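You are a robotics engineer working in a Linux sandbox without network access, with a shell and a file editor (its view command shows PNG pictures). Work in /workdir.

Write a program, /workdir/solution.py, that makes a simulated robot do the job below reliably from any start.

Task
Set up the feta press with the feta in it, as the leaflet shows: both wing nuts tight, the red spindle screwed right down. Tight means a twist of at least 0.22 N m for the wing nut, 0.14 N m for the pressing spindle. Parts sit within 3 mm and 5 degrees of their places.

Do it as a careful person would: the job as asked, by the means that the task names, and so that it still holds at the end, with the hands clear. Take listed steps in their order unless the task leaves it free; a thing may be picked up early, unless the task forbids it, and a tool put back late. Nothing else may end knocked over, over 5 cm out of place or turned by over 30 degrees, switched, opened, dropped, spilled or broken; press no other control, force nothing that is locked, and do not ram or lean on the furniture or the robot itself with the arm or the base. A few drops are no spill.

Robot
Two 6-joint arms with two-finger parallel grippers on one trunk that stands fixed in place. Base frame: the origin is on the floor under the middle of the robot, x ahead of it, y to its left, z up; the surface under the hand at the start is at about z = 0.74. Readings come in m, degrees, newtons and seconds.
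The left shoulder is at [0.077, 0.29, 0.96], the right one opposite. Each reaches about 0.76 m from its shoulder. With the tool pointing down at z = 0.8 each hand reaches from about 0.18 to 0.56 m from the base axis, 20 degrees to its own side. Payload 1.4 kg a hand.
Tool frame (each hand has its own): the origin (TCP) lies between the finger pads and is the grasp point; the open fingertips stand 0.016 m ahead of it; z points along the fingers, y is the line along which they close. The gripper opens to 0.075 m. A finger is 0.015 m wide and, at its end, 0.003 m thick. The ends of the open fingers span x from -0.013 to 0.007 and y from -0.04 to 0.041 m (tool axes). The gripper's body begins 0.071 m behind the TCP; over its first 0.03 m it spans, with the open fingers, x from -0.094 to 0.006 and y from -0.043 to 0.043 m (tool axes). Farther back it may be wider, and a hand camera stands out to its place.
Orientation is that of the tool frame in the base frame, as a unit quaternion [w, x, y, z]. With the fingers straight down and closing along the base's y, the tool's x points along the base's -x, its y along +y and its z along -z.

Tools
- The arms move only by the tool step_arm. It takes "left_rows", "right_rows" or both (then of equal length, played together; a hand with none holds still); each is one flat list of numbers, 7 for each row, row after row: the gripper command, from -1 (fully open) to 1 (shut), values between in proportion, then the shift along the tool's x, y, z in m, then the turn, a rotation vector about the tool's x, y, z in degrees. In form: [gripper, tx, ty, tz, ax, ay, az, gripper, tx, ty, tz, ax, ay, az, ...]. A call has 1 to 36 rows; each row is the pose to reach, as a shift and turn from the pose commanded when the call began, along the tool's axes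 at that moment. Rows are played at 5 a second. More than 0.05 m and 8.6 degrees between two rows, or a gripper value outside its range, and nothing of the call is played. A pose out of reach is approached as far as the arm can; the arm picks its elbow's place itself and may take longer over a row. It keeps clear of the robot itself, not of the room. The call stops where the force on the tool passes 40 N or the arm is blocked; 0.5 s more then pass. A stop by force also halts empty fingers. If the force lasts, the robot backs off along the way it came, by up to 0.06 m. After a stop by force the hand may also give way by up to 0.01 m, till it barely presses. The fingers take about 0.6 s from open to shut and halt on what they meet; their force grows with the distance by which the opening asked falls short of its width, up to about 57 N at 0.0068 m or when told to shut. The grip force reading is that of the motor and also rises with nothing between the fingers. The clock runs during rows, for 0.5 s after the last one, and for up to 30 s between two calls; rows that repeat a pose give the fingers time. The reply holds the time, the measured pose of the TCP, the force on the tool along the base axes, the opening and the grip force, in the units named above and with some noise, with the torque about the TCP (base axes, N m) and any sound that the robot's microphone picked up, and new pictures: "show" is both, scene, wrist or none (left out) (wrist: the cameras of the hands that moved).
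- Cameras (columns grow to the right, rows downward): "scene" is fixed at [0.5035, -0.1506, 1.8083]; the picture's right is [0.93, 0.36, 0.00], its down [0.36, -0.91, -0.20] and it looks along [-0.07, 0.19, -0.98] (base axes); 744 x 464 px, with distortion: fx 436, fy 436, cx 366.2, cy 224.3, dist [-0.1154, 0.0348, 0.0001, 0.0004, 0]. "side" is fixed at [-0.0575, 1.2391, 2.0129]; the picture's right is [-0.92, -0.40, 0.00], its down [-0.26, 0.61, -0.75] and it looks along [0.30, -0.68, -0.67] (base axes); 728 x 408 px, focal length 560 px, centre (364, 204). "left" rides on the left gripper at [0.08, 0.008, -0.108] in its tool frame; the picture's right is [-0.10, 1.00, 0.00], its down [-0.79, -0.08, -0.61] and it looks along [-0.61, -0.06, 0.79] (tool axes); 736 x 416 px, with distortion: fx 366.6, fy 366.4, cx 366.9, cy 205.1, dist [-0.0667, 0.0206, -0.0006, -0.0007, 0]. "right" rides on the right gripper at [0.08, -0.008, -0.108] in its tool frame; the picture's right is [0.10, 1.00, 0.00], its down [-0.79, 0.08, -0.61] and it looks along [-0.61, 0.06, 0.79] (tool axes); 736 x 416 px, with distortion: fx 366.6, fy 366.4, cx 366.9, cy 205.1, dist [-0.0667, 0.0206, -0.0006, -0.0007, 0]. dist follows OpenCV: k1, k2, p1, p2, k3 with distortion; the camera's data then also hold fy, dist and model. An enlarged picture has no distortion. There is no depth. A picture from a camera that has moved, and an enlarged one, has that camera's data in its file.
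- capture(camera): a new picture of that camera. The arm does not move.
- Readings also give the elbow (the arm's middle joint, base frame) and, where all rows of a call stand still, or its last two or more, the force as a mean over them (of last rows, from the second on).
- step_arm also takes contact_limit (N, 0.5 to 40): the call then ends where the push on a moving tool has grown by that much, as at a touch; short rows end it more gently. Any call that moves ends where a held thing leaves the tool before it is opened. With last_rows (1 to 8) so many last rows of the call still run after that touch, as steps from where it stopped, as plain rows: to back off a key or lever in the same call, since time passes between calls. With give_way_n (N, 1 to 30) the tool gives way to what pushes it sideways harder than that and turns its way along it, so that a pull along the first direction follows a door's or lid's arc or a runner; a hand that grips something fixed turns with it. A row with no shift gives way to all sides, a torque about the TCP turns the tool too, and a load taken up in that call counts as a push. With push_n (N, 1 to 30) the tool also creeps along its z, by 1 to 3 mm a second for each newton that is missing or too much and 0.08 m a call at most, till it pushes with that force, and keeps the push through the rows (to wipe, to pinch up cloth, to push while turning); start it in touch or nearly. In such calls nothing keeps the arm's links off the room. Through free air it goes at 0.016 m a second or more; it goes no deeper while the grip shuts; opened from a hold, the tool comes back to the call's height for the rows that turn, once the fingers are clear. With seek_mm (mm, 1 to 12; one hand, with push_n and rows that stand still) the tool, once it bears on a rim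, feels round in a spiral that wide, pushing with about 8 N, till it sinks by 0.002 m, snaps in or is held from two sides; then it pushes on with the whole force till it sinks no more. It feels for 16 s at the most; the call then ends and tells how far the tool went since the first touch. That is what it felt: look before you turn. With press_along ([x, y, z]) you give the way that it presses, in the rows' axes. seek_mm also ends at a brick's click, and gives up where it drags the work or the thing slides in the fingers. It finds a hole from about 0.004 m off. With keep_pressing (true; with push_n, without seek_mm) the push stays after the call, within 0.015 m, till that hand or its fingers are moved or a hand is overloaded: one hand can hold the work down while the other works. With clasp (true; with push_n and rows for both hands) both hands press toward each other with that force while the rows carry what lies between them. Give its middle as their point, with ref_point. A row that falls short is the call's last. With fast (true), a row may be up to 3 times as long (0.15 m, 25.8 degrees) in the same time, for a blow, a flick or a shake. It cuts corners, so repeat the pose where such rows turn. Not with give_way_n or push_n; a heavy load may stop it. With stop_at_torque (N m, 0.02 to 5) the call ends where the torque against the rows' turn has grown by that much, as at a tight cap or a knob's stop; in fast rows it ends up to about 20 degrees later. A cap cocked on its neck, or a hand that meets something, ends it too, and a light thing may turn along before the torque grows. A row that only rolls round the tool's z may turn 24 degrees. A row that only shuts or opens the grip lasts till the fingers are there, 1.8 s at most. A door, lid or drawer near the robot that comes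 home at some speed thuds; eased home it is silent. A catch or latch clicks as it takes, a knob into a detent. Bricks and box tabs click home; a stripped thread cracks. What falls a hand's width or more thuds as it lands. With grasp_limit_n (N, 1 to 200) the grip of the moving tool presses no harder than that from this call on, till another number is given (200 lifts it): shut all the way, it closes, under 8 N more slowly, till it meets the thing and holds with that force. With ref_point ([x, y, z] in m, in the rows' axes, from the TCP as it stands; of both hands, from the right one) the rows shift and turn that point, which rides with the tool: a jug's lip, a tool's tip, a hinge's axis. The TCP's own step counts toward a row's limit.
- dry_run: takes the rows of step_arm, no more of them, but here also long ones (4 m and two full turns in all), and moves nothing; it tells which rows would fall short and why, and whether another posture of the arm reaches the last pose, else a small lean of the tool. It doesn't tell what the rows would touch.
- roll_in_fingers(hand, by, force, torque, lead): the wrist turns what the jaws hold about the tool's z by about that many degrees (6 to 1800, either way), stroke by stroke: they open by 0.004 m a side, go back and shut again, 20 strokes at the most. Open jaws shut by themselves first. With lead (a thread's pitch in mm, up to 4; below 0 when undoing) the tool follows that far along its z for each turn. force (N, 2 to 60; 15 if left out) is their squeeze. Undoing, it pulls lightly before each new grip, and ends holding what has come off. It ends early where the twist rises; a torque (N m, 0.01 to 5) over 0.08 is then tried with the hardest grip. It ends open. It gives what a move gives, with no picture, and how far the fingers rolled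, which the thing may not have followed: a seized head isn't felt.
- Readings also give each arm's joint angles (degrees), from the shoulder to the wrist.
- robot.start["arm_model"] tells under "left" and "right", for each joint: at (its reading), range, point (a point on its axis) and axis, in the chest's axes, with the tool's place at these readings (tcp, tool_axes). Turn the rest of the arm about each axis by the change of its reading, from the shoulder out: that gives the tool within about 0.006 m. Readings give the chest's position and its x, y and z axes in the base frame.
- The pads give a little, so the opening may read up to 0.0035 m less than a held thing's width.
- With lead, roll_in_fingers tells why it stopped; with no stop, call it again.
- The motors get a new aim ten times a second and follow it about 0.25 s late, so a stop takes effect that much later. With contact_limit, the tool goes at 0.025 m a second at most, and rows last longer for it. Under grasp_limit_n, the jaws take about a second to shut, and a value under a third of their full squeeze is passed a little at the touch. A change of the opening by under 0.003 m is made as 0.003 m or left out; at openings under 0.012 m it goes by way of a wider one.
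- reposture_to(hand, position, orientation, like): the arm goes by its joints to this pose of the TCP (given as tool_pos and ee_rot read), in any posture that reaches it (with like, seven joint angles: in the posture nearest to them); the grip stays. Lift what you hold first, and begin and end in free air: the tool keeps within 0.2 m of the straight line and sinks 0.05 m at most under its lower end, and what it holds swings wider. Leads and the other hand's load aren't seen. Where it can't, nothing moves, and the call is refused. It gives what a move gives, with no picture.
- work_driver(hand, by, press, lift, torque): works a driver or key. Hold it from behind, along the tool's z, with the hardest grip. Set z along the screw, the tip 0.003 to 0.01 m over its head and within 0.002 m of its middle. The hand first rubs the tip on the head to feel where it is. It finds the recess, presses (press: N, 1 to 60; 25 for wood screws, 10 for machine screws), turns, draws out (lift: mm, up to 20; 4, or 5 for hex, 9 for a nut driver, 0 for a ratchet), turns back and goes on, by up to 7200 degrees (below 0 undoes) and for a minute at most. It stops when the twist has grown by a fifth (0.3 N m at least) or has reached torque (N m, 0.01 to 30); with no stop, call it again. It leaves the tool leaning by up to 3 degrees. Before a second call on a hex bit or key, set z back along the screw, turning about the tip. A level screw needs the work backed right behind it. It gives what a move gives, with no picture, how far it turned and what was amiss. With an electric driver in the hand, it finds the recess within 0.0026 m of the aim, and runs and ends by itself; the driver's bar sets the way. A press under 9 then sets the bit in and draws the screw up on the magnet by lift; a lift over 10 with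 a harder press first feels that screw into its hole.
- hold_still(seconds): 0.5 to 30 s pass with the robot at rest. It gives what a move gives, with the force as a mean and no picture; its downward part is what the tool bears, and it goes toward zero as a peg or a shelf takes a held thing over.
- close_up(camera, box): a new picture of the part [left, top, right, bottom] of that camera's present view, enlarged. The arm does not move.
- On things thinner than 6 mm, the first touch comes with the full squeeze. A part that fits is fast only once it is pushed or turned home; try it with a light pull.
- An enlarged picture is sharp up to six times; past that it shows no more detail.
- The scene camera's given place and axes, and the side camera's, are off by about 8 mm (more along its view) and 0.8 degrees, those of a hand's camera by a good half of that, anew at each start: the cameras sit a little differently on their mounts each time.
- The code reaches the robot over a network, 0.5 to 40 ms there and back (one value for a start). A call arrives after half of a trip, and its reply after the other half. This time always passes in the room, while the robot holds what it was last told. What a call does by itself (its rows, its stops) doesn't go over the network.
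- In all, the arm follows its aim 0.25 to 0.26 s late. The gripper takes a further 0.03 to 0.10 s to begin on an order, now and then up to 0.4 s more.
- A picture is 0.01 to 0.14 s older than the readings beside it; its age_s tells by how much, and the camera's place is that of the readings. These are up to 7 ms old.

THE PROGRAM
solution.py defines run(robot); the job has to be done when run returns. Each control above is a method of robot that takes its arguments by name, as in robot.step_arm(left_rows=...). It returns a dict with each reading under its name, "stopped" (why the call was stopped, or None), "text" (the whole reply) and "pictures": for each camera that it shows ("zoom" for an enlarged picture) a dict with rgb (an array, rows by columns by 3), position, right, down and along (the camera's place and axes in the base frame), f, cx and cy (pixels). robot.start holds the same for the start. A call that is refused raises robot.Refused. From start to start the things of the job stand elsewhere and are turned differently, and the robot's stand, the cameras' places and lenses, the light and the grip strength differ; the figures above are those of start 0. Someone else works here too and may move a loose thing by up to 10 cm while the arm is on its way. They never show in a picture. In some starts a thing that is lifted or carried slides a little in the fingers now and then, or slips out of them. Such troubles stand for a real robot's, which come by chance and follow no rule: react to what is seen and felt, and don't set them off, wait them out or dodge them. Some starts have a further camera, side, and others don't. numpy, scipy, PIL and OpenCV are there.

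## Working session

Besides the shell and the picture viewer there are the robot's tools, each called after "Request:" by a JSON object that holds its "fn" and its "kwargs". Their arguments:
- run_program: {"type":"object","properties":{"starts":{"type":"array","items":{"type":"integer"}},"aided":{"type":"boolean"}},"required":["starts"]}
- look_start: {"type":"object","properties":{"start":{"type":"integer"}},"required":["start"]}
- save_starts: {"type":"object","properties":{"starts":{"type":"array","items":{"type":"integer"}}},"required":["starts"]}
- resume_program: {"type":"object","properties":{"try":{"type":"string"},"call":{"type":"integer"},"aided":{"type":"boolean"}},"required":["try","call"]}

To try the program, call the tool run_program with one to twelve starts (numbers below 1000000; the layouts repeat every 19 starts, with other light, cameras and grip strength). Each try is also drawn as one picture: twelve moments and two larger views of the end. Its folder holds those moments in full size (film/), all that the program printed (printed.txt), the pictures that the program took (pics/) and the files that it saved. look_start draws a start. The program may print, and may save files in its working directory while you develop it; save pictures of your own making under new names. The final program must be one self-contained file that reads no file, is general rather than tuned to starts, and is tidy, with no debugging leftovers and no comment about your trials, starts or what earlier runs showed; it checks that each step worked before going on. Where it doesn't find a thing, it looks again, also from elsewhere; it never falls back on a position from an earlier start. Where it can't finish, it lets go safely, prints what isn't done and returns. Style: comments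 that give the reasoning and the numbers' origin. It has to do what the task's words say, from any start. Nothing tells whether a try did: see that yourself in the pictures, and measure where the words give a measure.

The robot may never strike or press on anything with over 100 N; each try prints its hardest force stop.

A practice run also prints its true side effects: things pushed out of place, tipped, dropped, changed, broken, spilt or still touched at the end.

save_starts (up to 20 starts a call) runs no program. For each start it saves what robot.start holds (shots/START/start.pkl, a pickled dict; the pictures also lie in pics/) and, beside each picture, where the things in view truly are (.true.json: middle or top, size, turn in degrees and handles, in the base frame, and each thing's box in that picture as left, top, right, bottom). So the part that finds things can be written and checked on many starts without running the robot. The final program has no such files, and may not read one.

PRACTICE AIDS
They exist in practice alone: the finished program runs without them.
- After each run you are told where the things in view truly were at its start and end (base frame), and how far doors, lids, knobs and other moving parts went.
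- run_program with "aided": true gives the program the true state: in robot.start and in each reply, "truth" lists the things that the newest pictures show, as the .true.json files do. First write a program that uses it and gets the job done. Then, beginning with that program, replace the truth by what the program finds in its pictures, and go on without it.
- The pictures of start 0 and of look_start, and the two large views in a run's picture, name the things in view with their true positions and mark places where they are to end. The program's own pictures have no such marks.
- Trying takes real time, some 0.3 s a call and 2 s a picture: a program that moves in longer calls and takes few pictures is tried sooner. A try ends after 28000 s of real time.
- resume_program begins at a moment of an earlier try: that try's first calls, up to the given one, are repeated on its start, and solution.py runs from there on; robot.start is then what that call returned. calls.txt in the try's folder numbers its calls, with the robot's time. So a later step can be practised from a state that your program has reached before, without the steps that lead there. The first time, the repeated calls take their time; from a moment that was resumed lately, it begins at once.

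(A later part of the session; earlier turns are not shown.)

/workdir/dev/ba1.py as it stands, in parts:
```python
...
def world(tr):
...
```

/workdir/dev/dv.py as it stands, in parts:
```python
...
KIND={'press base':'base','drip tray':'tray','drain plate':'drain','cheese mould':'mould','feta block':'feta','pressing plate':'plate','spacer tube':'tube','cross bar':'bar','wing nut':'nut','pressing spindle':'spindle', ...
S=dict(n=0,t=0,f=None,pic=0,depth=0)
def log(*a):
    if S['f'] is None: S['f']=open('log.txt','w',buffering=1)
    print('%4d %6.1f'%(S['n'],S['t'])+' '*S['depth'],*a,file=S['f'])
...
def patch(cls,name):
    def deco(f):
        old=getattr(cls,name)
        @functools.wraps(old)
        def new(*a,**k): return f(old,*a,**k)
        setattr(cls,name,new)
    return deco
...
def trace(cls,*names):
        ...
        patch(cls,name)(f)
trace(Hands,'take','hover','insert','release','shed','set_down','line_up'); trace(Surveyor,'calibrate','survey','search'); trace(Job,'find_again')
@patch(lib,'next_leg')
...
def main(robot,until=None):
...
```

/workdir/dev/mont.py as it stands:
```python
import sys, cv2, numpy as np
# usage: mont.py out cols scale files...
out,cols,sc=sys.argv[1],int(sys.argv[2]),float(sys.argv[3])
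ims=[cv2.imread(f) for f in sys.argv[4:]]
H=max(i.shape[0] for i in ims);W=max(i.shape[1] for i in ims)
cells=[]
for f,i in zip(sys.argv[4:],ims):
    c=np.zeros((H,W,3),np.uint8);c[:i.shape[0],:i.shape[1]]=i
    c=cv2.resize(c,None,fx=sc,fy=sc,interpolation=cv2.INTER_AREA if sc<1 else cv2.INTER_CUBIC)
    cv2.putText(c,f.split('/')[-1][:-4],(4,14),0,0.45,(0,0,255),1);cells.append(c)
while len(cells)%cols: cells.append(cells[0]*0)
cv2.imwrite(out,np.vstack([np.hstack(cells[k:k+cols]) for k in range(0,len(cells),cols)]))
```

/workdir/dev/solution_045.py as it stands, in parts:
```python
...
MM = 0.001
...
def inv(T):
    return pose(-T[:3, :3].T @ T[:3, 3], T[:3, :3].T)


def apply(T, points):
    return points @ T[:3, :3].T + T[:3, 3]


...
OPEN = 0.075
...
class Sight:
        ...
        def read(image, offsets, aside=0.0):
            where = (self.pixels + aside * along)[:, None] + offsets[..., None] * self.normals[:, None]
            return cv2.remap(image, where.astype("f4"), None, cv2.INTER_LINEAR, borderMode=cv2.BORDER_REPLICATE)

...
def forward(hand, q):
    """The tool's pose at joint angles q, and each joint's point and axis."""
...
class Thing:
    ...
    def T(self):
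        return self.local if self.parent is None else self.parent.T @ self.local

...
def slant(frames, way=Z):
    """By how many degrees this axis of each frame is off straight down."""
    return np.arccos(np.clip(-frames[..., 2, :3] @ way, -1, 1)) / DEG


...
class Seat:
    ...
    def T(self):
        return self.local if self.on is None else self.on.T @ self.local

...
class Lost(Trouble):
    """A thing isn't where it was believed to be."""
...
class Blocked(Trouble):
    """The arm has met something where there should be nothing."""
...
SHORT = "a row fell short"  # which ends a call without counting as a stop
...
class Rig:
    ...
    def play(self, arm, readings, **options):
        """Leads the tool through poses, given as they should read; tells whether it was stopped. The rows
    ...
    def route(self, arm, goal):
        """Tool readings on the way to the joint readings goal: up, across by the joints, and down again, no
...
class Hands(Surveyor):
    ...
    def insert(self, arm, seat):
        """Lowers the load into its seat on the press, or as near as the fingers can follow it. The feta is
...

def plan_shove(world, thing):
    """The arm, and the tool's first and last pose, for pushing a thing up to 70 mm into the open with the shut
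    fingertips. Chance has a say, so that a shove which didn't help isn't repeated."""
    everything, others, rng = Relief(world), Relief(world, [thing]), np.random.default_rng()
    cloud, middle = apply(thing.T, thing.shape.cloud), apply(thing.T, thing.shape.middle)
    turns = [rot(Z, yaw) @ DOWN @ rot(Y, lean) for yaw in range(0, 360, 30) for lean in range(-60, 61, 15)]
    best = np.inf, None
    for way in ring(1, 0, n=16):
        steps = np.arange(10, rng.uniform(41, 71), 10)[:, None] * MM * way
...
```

```bash
cd /workdir; for s in 147 148 152 157; do echo == $s; grep -E "stop_at_torque|### stroke|>> screw_down" runs/044_start$s/log.txt | grep -B2 -A1 "STOP" | sed -E "s/\{.*\}//; s/ p \[[^]]*\] q \[[^]]*\]//" | cut -c1-200 | grep -v "^--" | tail -19; done
```

```text
== 147
 533  865.8  step l 32  w15.0 g51 F [0.0, 0.0, 0.1] M [-0.14, -0.19, 0.03] 
 533  865.8  ### stroke roll -60..109 lean 1 z 19.4 False
 540  876.8  step l 33  w15.0 g51 F [2.6, 0.2, 1.8] M [-0.02, 0.21, 0.03] STOP stopped in row 10 (left hand): the torque grew by the amount asked; the commanded pose is now the measured one
 540  876.8  ### stroke roll -64..-18 lean 0 z 20.4 True
 547  883.7  step l 26  w15.0 g50 F [0.4, 0.4, 0.8] M [-0.11, 0.03, -0.14] STOP stopped in row 4 (left hand): the torque grew by the amount asked; the commanded pose is now the measured one
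 547  883.7  ### stroke roll -27..-14 lean 0 z 20.8 True
 745 1233.3  step l 33  w15.0 g51 F [3.2, -0.5, 1.6] M [0.06, 0.37, 0.04] 
 745 1233.3  ### stroke roll -67..113 lean 1 z 20.4 False
 752 1244.9  step l 33  w15.0 g51 F [0.0, 0.3, -0.1] M [-0.01, 0.03, -0.07] STOP stopped in row 12 (left hand): the torque grew by the amount asked; the commanded pose is now the measured one
 752 1244.9  ### stroke roll -66..-4 lean 1 z 20.6 True
 761 1253.6  step l 23  w15.0 g51 F [3.4, -1.3, 2.0] M [0.02, 0.2, -0.21] STOP stopped in row 4 (left hand): the torque grew by the amount asked; the commanded pose is now the measured one
 761 1253.6  ### stroke roll -14..-1 lean 0 z 19.1 True
 889 1486.2  step l 31  w42.0 g50 F [1.2, 0.2, 1.4] M [-0.03, -0.16, -0.02] 
 889 1486.2  ### stroke roll -55..111 lean 1 z 67.1 False
 897 1497.7  step l 31  w42.0 g51 F [2.7, 0.1, 1.3] M [-0.09, 0.12, -0.09] STOP stopped in row 6 (left hand): the torque grew by the amount asked; the commanded pose is now the measured one
 897 1497.7  ### stroke roll -56..-30 lean 1 z 68.0 True
 904 1504.7  step l 35  w42.0 g51 F [3.9, 1.3, 2.5] M [-0.08, 0.36, -0.19] STOP stopped in row 2 (left hand): the torque grew by the amount asked; the commanded pose is now the measured one
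 904 1504.7  ### stroke roll -87..-85 lean 0 z 67.0 True
== 148
 564  795.7  step l 32  w14.9 g54 F [-0.8, -0.1, 1.0] M [-0.01, -0.19, 0.07] 
 564  795.7  ### stroke roll -56..112 lean 1 z 20.3 False
 571  806.1  step l 33  w14.9 g54 F [2.7, 0.2, 2.3] M [-0.08, 0.26, -0.1] STOP stopped in row 7 (left hand): the torque grew by the amount asked; the commanded pose is now the measured one
 571  806.1  ### stroke roll -60..-30 lean 1 z 20.4 True
 578  812.7  step l 28  w14.9 g54 F [0.0, 0.2, 0.7] M [-0.12, 0.1, -0.07] STOP stopped in row 4 (left hand): the torque grew by the amount asked; the commanded pose is now the measured one
 578  812.7  ### stroke roll -38..-26 lean 0 z 20.8 True
 747 1105.1  step l 32  w15.1 g54 F [2.3, -0.2, -0.1] M [-0.02, -0.09, 0.01] 
 747 1105.1  ### stroke roll -68..112 lean 7 z 20.8 False
 754 1116.8  step l 32  w14.9 g54 F [1.0, 1.5, 0.8] M [-0.25, -0.17, -0.01] STOP stopped in row 11 (left hand): the torque grew by the amount asked; the commanded pose is now the measured one
 754 1116.8  ### stroke roll -69..-10 lean 8 z 20.8 True
 761 1123.8  step l 24  w14.6 g54 F [0.4, 1.1, -0.1] M [-0.2, -0.08, -0.03] STOP stopped in row 4 (left hand): the torque grew by the amount asked; the commanded pose is now the measured one
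 761 1123.8  ### stroke roll -22..-8 lean 8 z 21.9 True
 866 1295.6  step l 32  w41.8 g54 F [2.9, -0.3, 2.3] M [0.05, 0.51, 0.07] 
 866 1295.6  ### stroke roll -58..115 lean 1 z 66.5 False
 873 1311.5  step l 35  w41.8 g54 F [0.4, 1.8, 0.1] M [0.07, 0.4, -0.2] STOP stopped in row 29 (left hand): the torque grew by the amount asked; the commanded pose is now the measured one
 873 1311.5  ### stroke roll -112..46 lean 1 z 66.7 True
 882 1321.6  step l 33  w41.8 g54 F [3.7, -0.2, 2.2] M [-0.03, 0.22, -0.29] STOP stopped in row 3 (left hand): the torque grew by the amount asked; the commanded pose is now the measured one
 882 1321.6  ### stroke roll -64..-59 lean 1 z 66.1 True
== 152
 503  769.0  step l 32  w15.3 g57 F [-0.1, -0.6, 1.3] M [-0.12, -0.12, 0.0] 
 503  769.0  ### stroke roll -58..111 lean 0 z 21.1 False
 510  784.2  step l 32  w15.0 g57 F [-0.1, 0.5, -0.4] M [0.16, 0.29, 0.02] STOP stopped in row 31 (left hand): the torque grew by the amount asked; the commanded pose is now the measured one
 510  784.2  ### stroke roll -58..102 lean 1 z 21.7 True
 517  793.1  step l 34  w15.0 g57 F [1.4, -0.3, 1.4] M [0.04, -0.05, -0.03] STOP stopped in row 3 (left hand): the torque grew by the amount asked; the commanded pose is now the measured one
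 517  793.1  ### stroke roll -70..-59 lean 1 z 20.8 True
 693 1086.6  step l 32  w15.4 g57 F [-0.2, -0.5, 3.6] M [-0.07, -0.09, 0.0] 
 693 1086.6  ### stroke roll -63..111 lean 1 z 23.2 False
 701 1102.1  step l 32  w15.0 g57 F [-0.9, 0.8, -0.8] M [0.12, -0.01, -0.09] STOP stopped in row 31 (left hand): the torque grew by the amount asked; the commanded pose is now the measured one
 701 1102.1  ### stroke roll -61..104 lean 1 z 20.5 True
 708 1111.1  step l 34  w15.0 g57 F [3.2, 0.0, 1.8] M [-0.04, 0.05, -0.08] STOP stopped in row 3 (left hand): the torque grew by the amount asked; the commanded pose is now the measured one
 708 1111.1  ### stroke roll -74..-63 lean 1 z 20.4 True
 804 1288.8  step l 35  w41.8 g56 F [4.2, -2.2, 4.2] M [0.43, 0.67, 0.04] 
 804 1288.8  ### stroke roll -111..79 lean 0 z 67.7 False
 814 1306.2  step l 35  w41.8 g57 F [-0.1, -0.3, 0.2] M [0.03, 0.11, -0.16] STOP stopped in row 29 (left hand): the torque grew by the amount asked; the commanded pose is now the measured one
 814 1306.2  ### stroke roll -85..69 lean 1 z 66.9 True
 821 1314.8  step l 35  w41.8 g57 F [1.5, 0.8, 2.3] M [0.0, -0.04, -0.18] STOP stopped in row 3 (left hand): the torque grew by the amount asked; the commanded pose is now the measured one
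 821 1314.8  ### stroke roll -98..-94 lean 0 z 67.3 True
== 157
 467  708.8  step l 33  w15.0 g56 F [2.3, -0.2, 0.2] M [0.02, -0.02, 0.09] 
 467  708.8  ### stroke roll -67..112 lean 1 z 19.8 False
 477  720.7  step l 33  w14.9 g55 F [2.5, 0.2, 2.6] M [0.06, 0.08, -0.12] STOP stopped in row 5 (left hand): the torque grew by the amount asked; the commanded pose is now the measured one
 477  720.7  ### stroke roll -66..-45 lean 0 z 21.0 True
 484  727.4  step l 31  w14.9 g56 F [3.6, 0.4, 1.9] M [0.05, 0.18, -0.21] STOP stopped in row 4 (left hand): the torque grew by the amount asked; the commanded pose is now the measured one
 484  727.4  ### stroke roll -54..-43 lean 0 z 21.6 True
 637  975.0  step r 33  w15.1 g55 F [1.1, 2.6, 1.6] M [-0.34, 0.08, 0.01] 
 637  975.0  ### stroke roll -68..113 lean 1 z 19.8 False
 644  990.1  step r 32  w15.1 g55 F [-0.2, -1.8, -0.2] M [-0.11, 0.14, -0.09] STOP stopped in row 32 (right hand): the torque grew by the amount asked; the commanded pose is now the measured on
 644  990.1  ### stroke roll -65..108 lean 1 z 20.2 True
 651  999.1  step r 33  w15.0 g55 F [-0.5, 5.5, 3.6] M [-0.33, 0.25, -0.25] STOP stopped in row 5 (right hand): the torque grew by the amount asked; the commanded pose is now the measured one
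 651  999.1  ### stroke roll -70..-57 lean 2 z 19.7 True
 775 1181.3  step l 35  w41.8 g56 F [5.0, -1.4, 1.2] M [0.19, 0.83, -0.01] 
 775 1181.3  ### stroke roll -111..79 lean 1 z 67.1 False
 782 1197.3  step l 35  w41.9 g54 F [0.5, 2.6, 0.6] M [0.07, 0.09, -0.23] STOP stopped in row 32 (left hand): the torque grew by the amount asked; the commanded pose is now the measured one
 782 1197.3  ### stroke roll -87..85 lean 0 z 67.7 True
 791 1208.1  step l 35  w41.8 g55 F [1.4, 2.6, 2.2] M [-0.41, 0.02, -0.12] STOP stopped in row 3 (left hand): the torque grew by the amount asked; the commanded pose is now the measured one
 791 1208.1  ### stroke roll -79..-71 lean 1 z 67.1 True
```

```bash
cd /workdir; ls runs/045_start163/pics | grep -v json | grep -E "^(8[5-9])" | tr '\n' ' '; python3 dev/mont.py /tmp/m1.png 2 0.9 runs/045_start163/pics/897_right.png runs/045_start163/pics/913_left.png runs/045_start163/pics/898_zoom.png runs/045_start163/pics/988_left.png; python3 dev/mont.py /tmp/m2.png 4 0.5 $(for s in 164 165 166 167 168 169 170 171 172; do ls runs/045_start$s/pics/*_{left,right}.png | sort -t/ -k4 -V | tail -1; done) 2>&1 | tail -1
```

```text
851_right.png 852_zoom.png 859_right.png 860_zoom.png 862_right.png 863_zoom.png 867_right.png 868_zoom.png 875_right.png 876_zoom.png 879_right.png 880_zoom.png 881_zoom.png 883_right.png 884_zoom.png 885_zoom.png 890_right.png 891_zoom.png 892_zoom.png 897_right.png 898_zoom.png 899_zoom.png 
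```

View /tmp/m1.png

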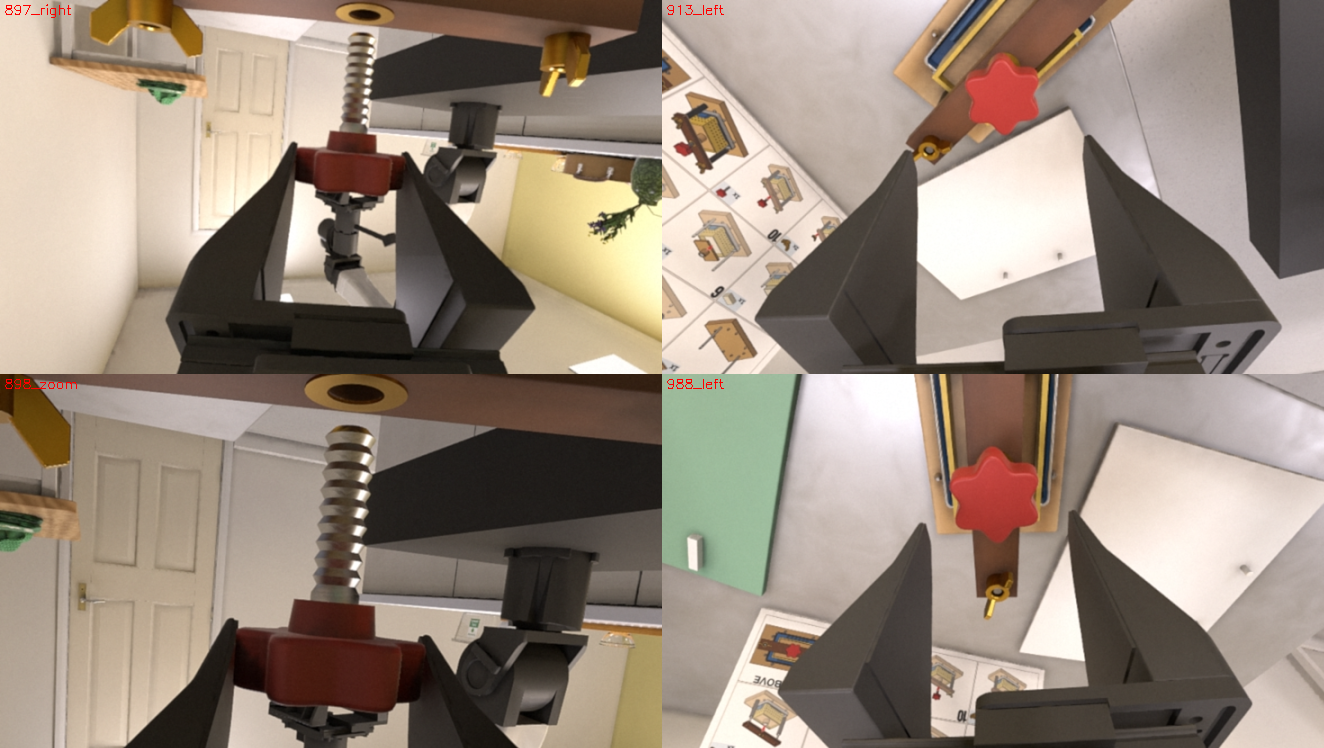

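View /tmp/m2.png

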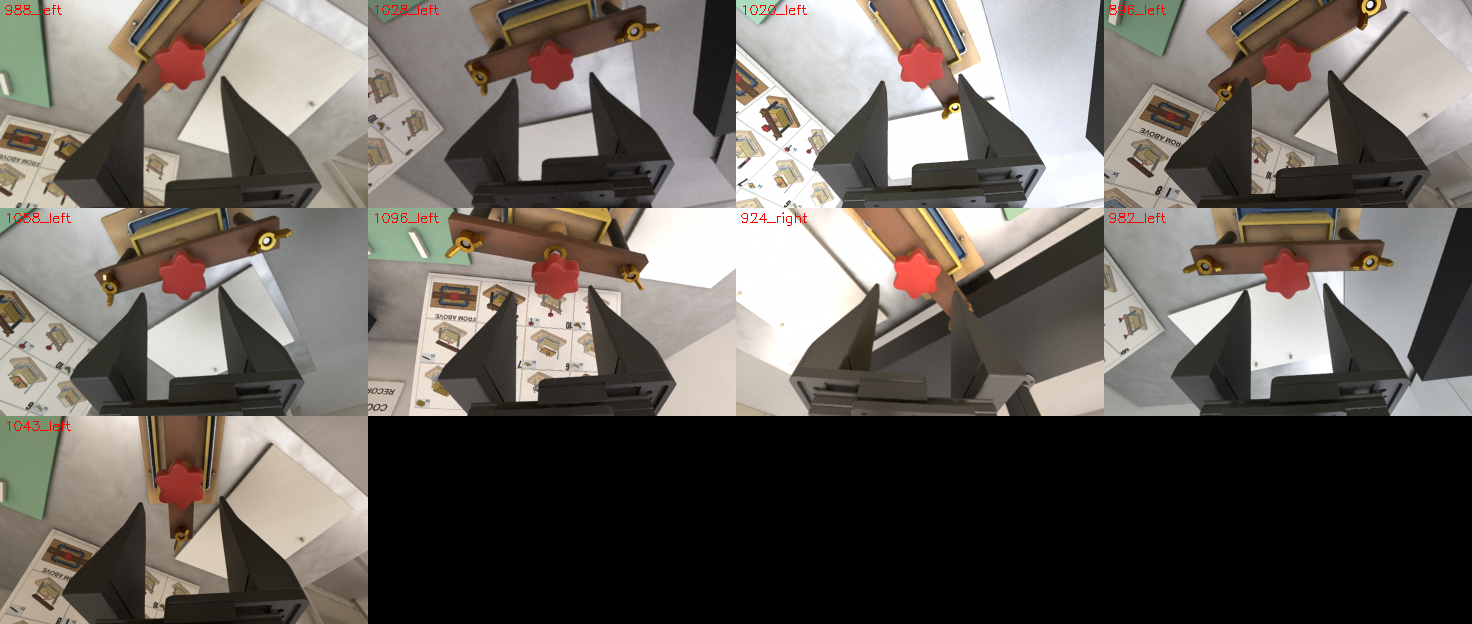

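```bash
cd /workdir; python3 dev/mont.py /tmp/m1.png 4 0.5 $(ls runs/045_start163/pics/*_{left,right}.png | sort -t/ -k4 -V | awk -F/ '{split($4,a,"_"); if(a[1]>255 && a[1]<345) print}' | tail -12)
cat > dev/stress.py <<'E'
"""dev only: lets chosen parts go in mid-carry, to practise the recovery."""
import dv,os
from dv import *
k=int(os.getcwd().split('start')[-1]) if 'start' in os.getcwd() else 0
rng=np.random.default_rng(k)
DROPS=[str(rng.choice(['tray','drain','mould','feta','plate','bar'])),str(rng.choice(['tube','tube','nut'])),str(rng.choice(['nut','spindle']))]
trace(Hauler,'shove')
@patch(lib,'plan_shove')
def _(old,world,thing):
    r=old(world,thing); log('plan_shove',r and (r[0].hand,r[1][:3,3]/MM,r[2][:3,3]/MM,slant(r[1]))); return r
@patch(Rig,'fly')
def _(old,s,arm,goal):
    t=arm.held
    if t is None or t.kind not in DROPS: return old(s,arm,goal)
    end=forward(arm.hand,goal)[0][:3,3]
    if np.linalg.norm(end-arm.read[:3,3])<0.1 or np.linalg.norm((end-s.world.base.T[:3,3])[:2])>0.17: return old(s,arm,goal)
    rows=s.route(arm,goal); n=max(int(rng.uniform(0.25,1)*(len(rows)-2)),1)
    if s.play(arm,rows[:n]) not in (None,SHORT): raise Blocked('stopped')
    DROPS.remove(t.kind); arm.held=None; arm.grip=float(np.clip(1-2*(arm.width+0.012)/OPEN,-1,1))
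    s.play(arm,rows[n:n+1]+rows[n:n+1]); arm.grip=1.0; s.play(arm,[arm.read]); arm.held=t
    log('FORCED DROP',t.kind,'at',apply(inv(s.world.base.T)@t.T,t.shape.middle)/MM); print('drop',t.kind)
    raise Lost(t,'was let go')
@patch(Job,'find_again')
def _(old,s,thing,wary=False):
    def tell(tag):
        ts=[o for o in S.get('truth') or [] if KIND.get(o['name'])==thing.kind]
        log(tag,thing.kind,'est',apply(thing.T,thing.shape.middle)/MM,'zaxis',thing.T[:3,2].round(2).tolist(),'true',[(np.array(o['centre'])/MM).round().tolist() for o in ts])
    try: return old(s,thing,wary)
    finally: tell('AGAIN')
E
cat > solution.py <<'E'
import sys; sys.path.insert(0,'/workdir/dev')
import dv,stress
def run(robot): dv.main(robot)
E
cd dev; PYTHONPATH=.:$PYTHONPATH python3 -c "import stress; print(stress.DROPS)"; cd ..
```

```text
['bar', 'tube', 'spindle']
```

View /tmp/m1.png

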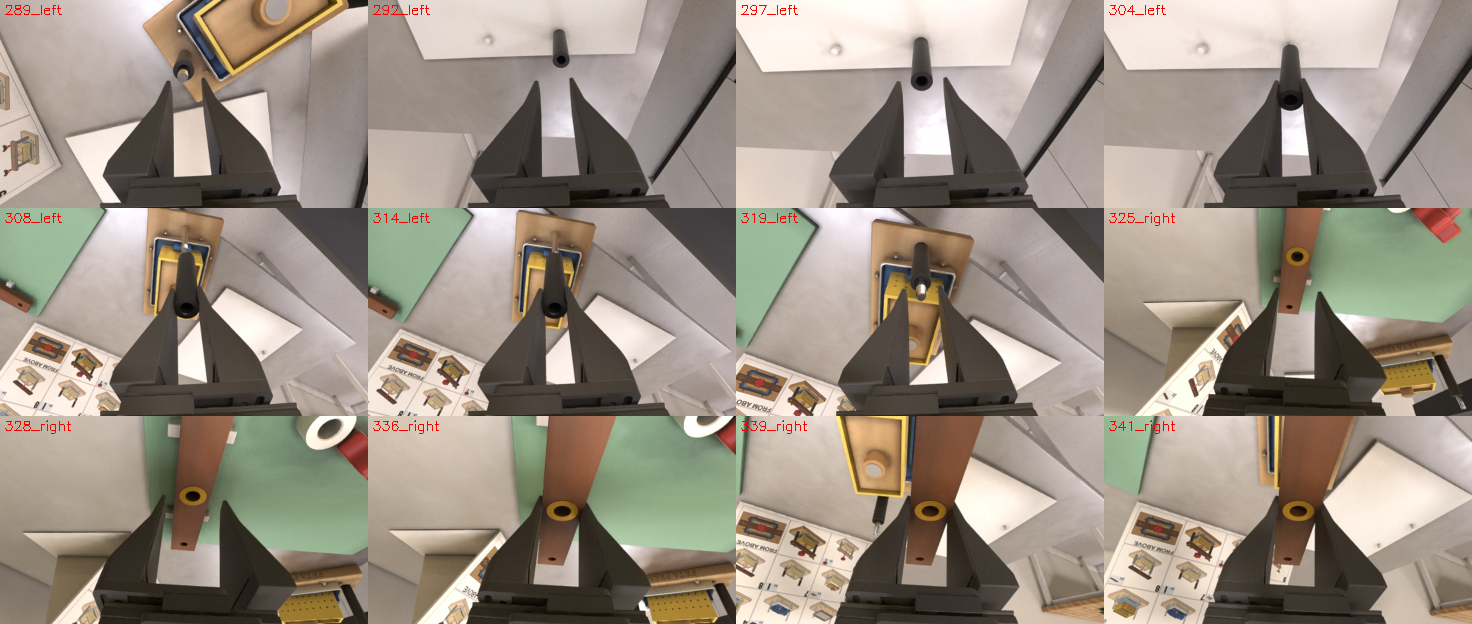

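```bash
cd /workdir; cat >> dev/stress.py <<'E'
@patch(Job,'persist')
def _(old,s,step,*a,**k):
    k.setdefault('tries',11); return old(s,step,*a,**k)
E
cd dev; PYTHONPATH=.:$PYTHONPATH python3 -c "import stress"
```

```text
(no output)
```

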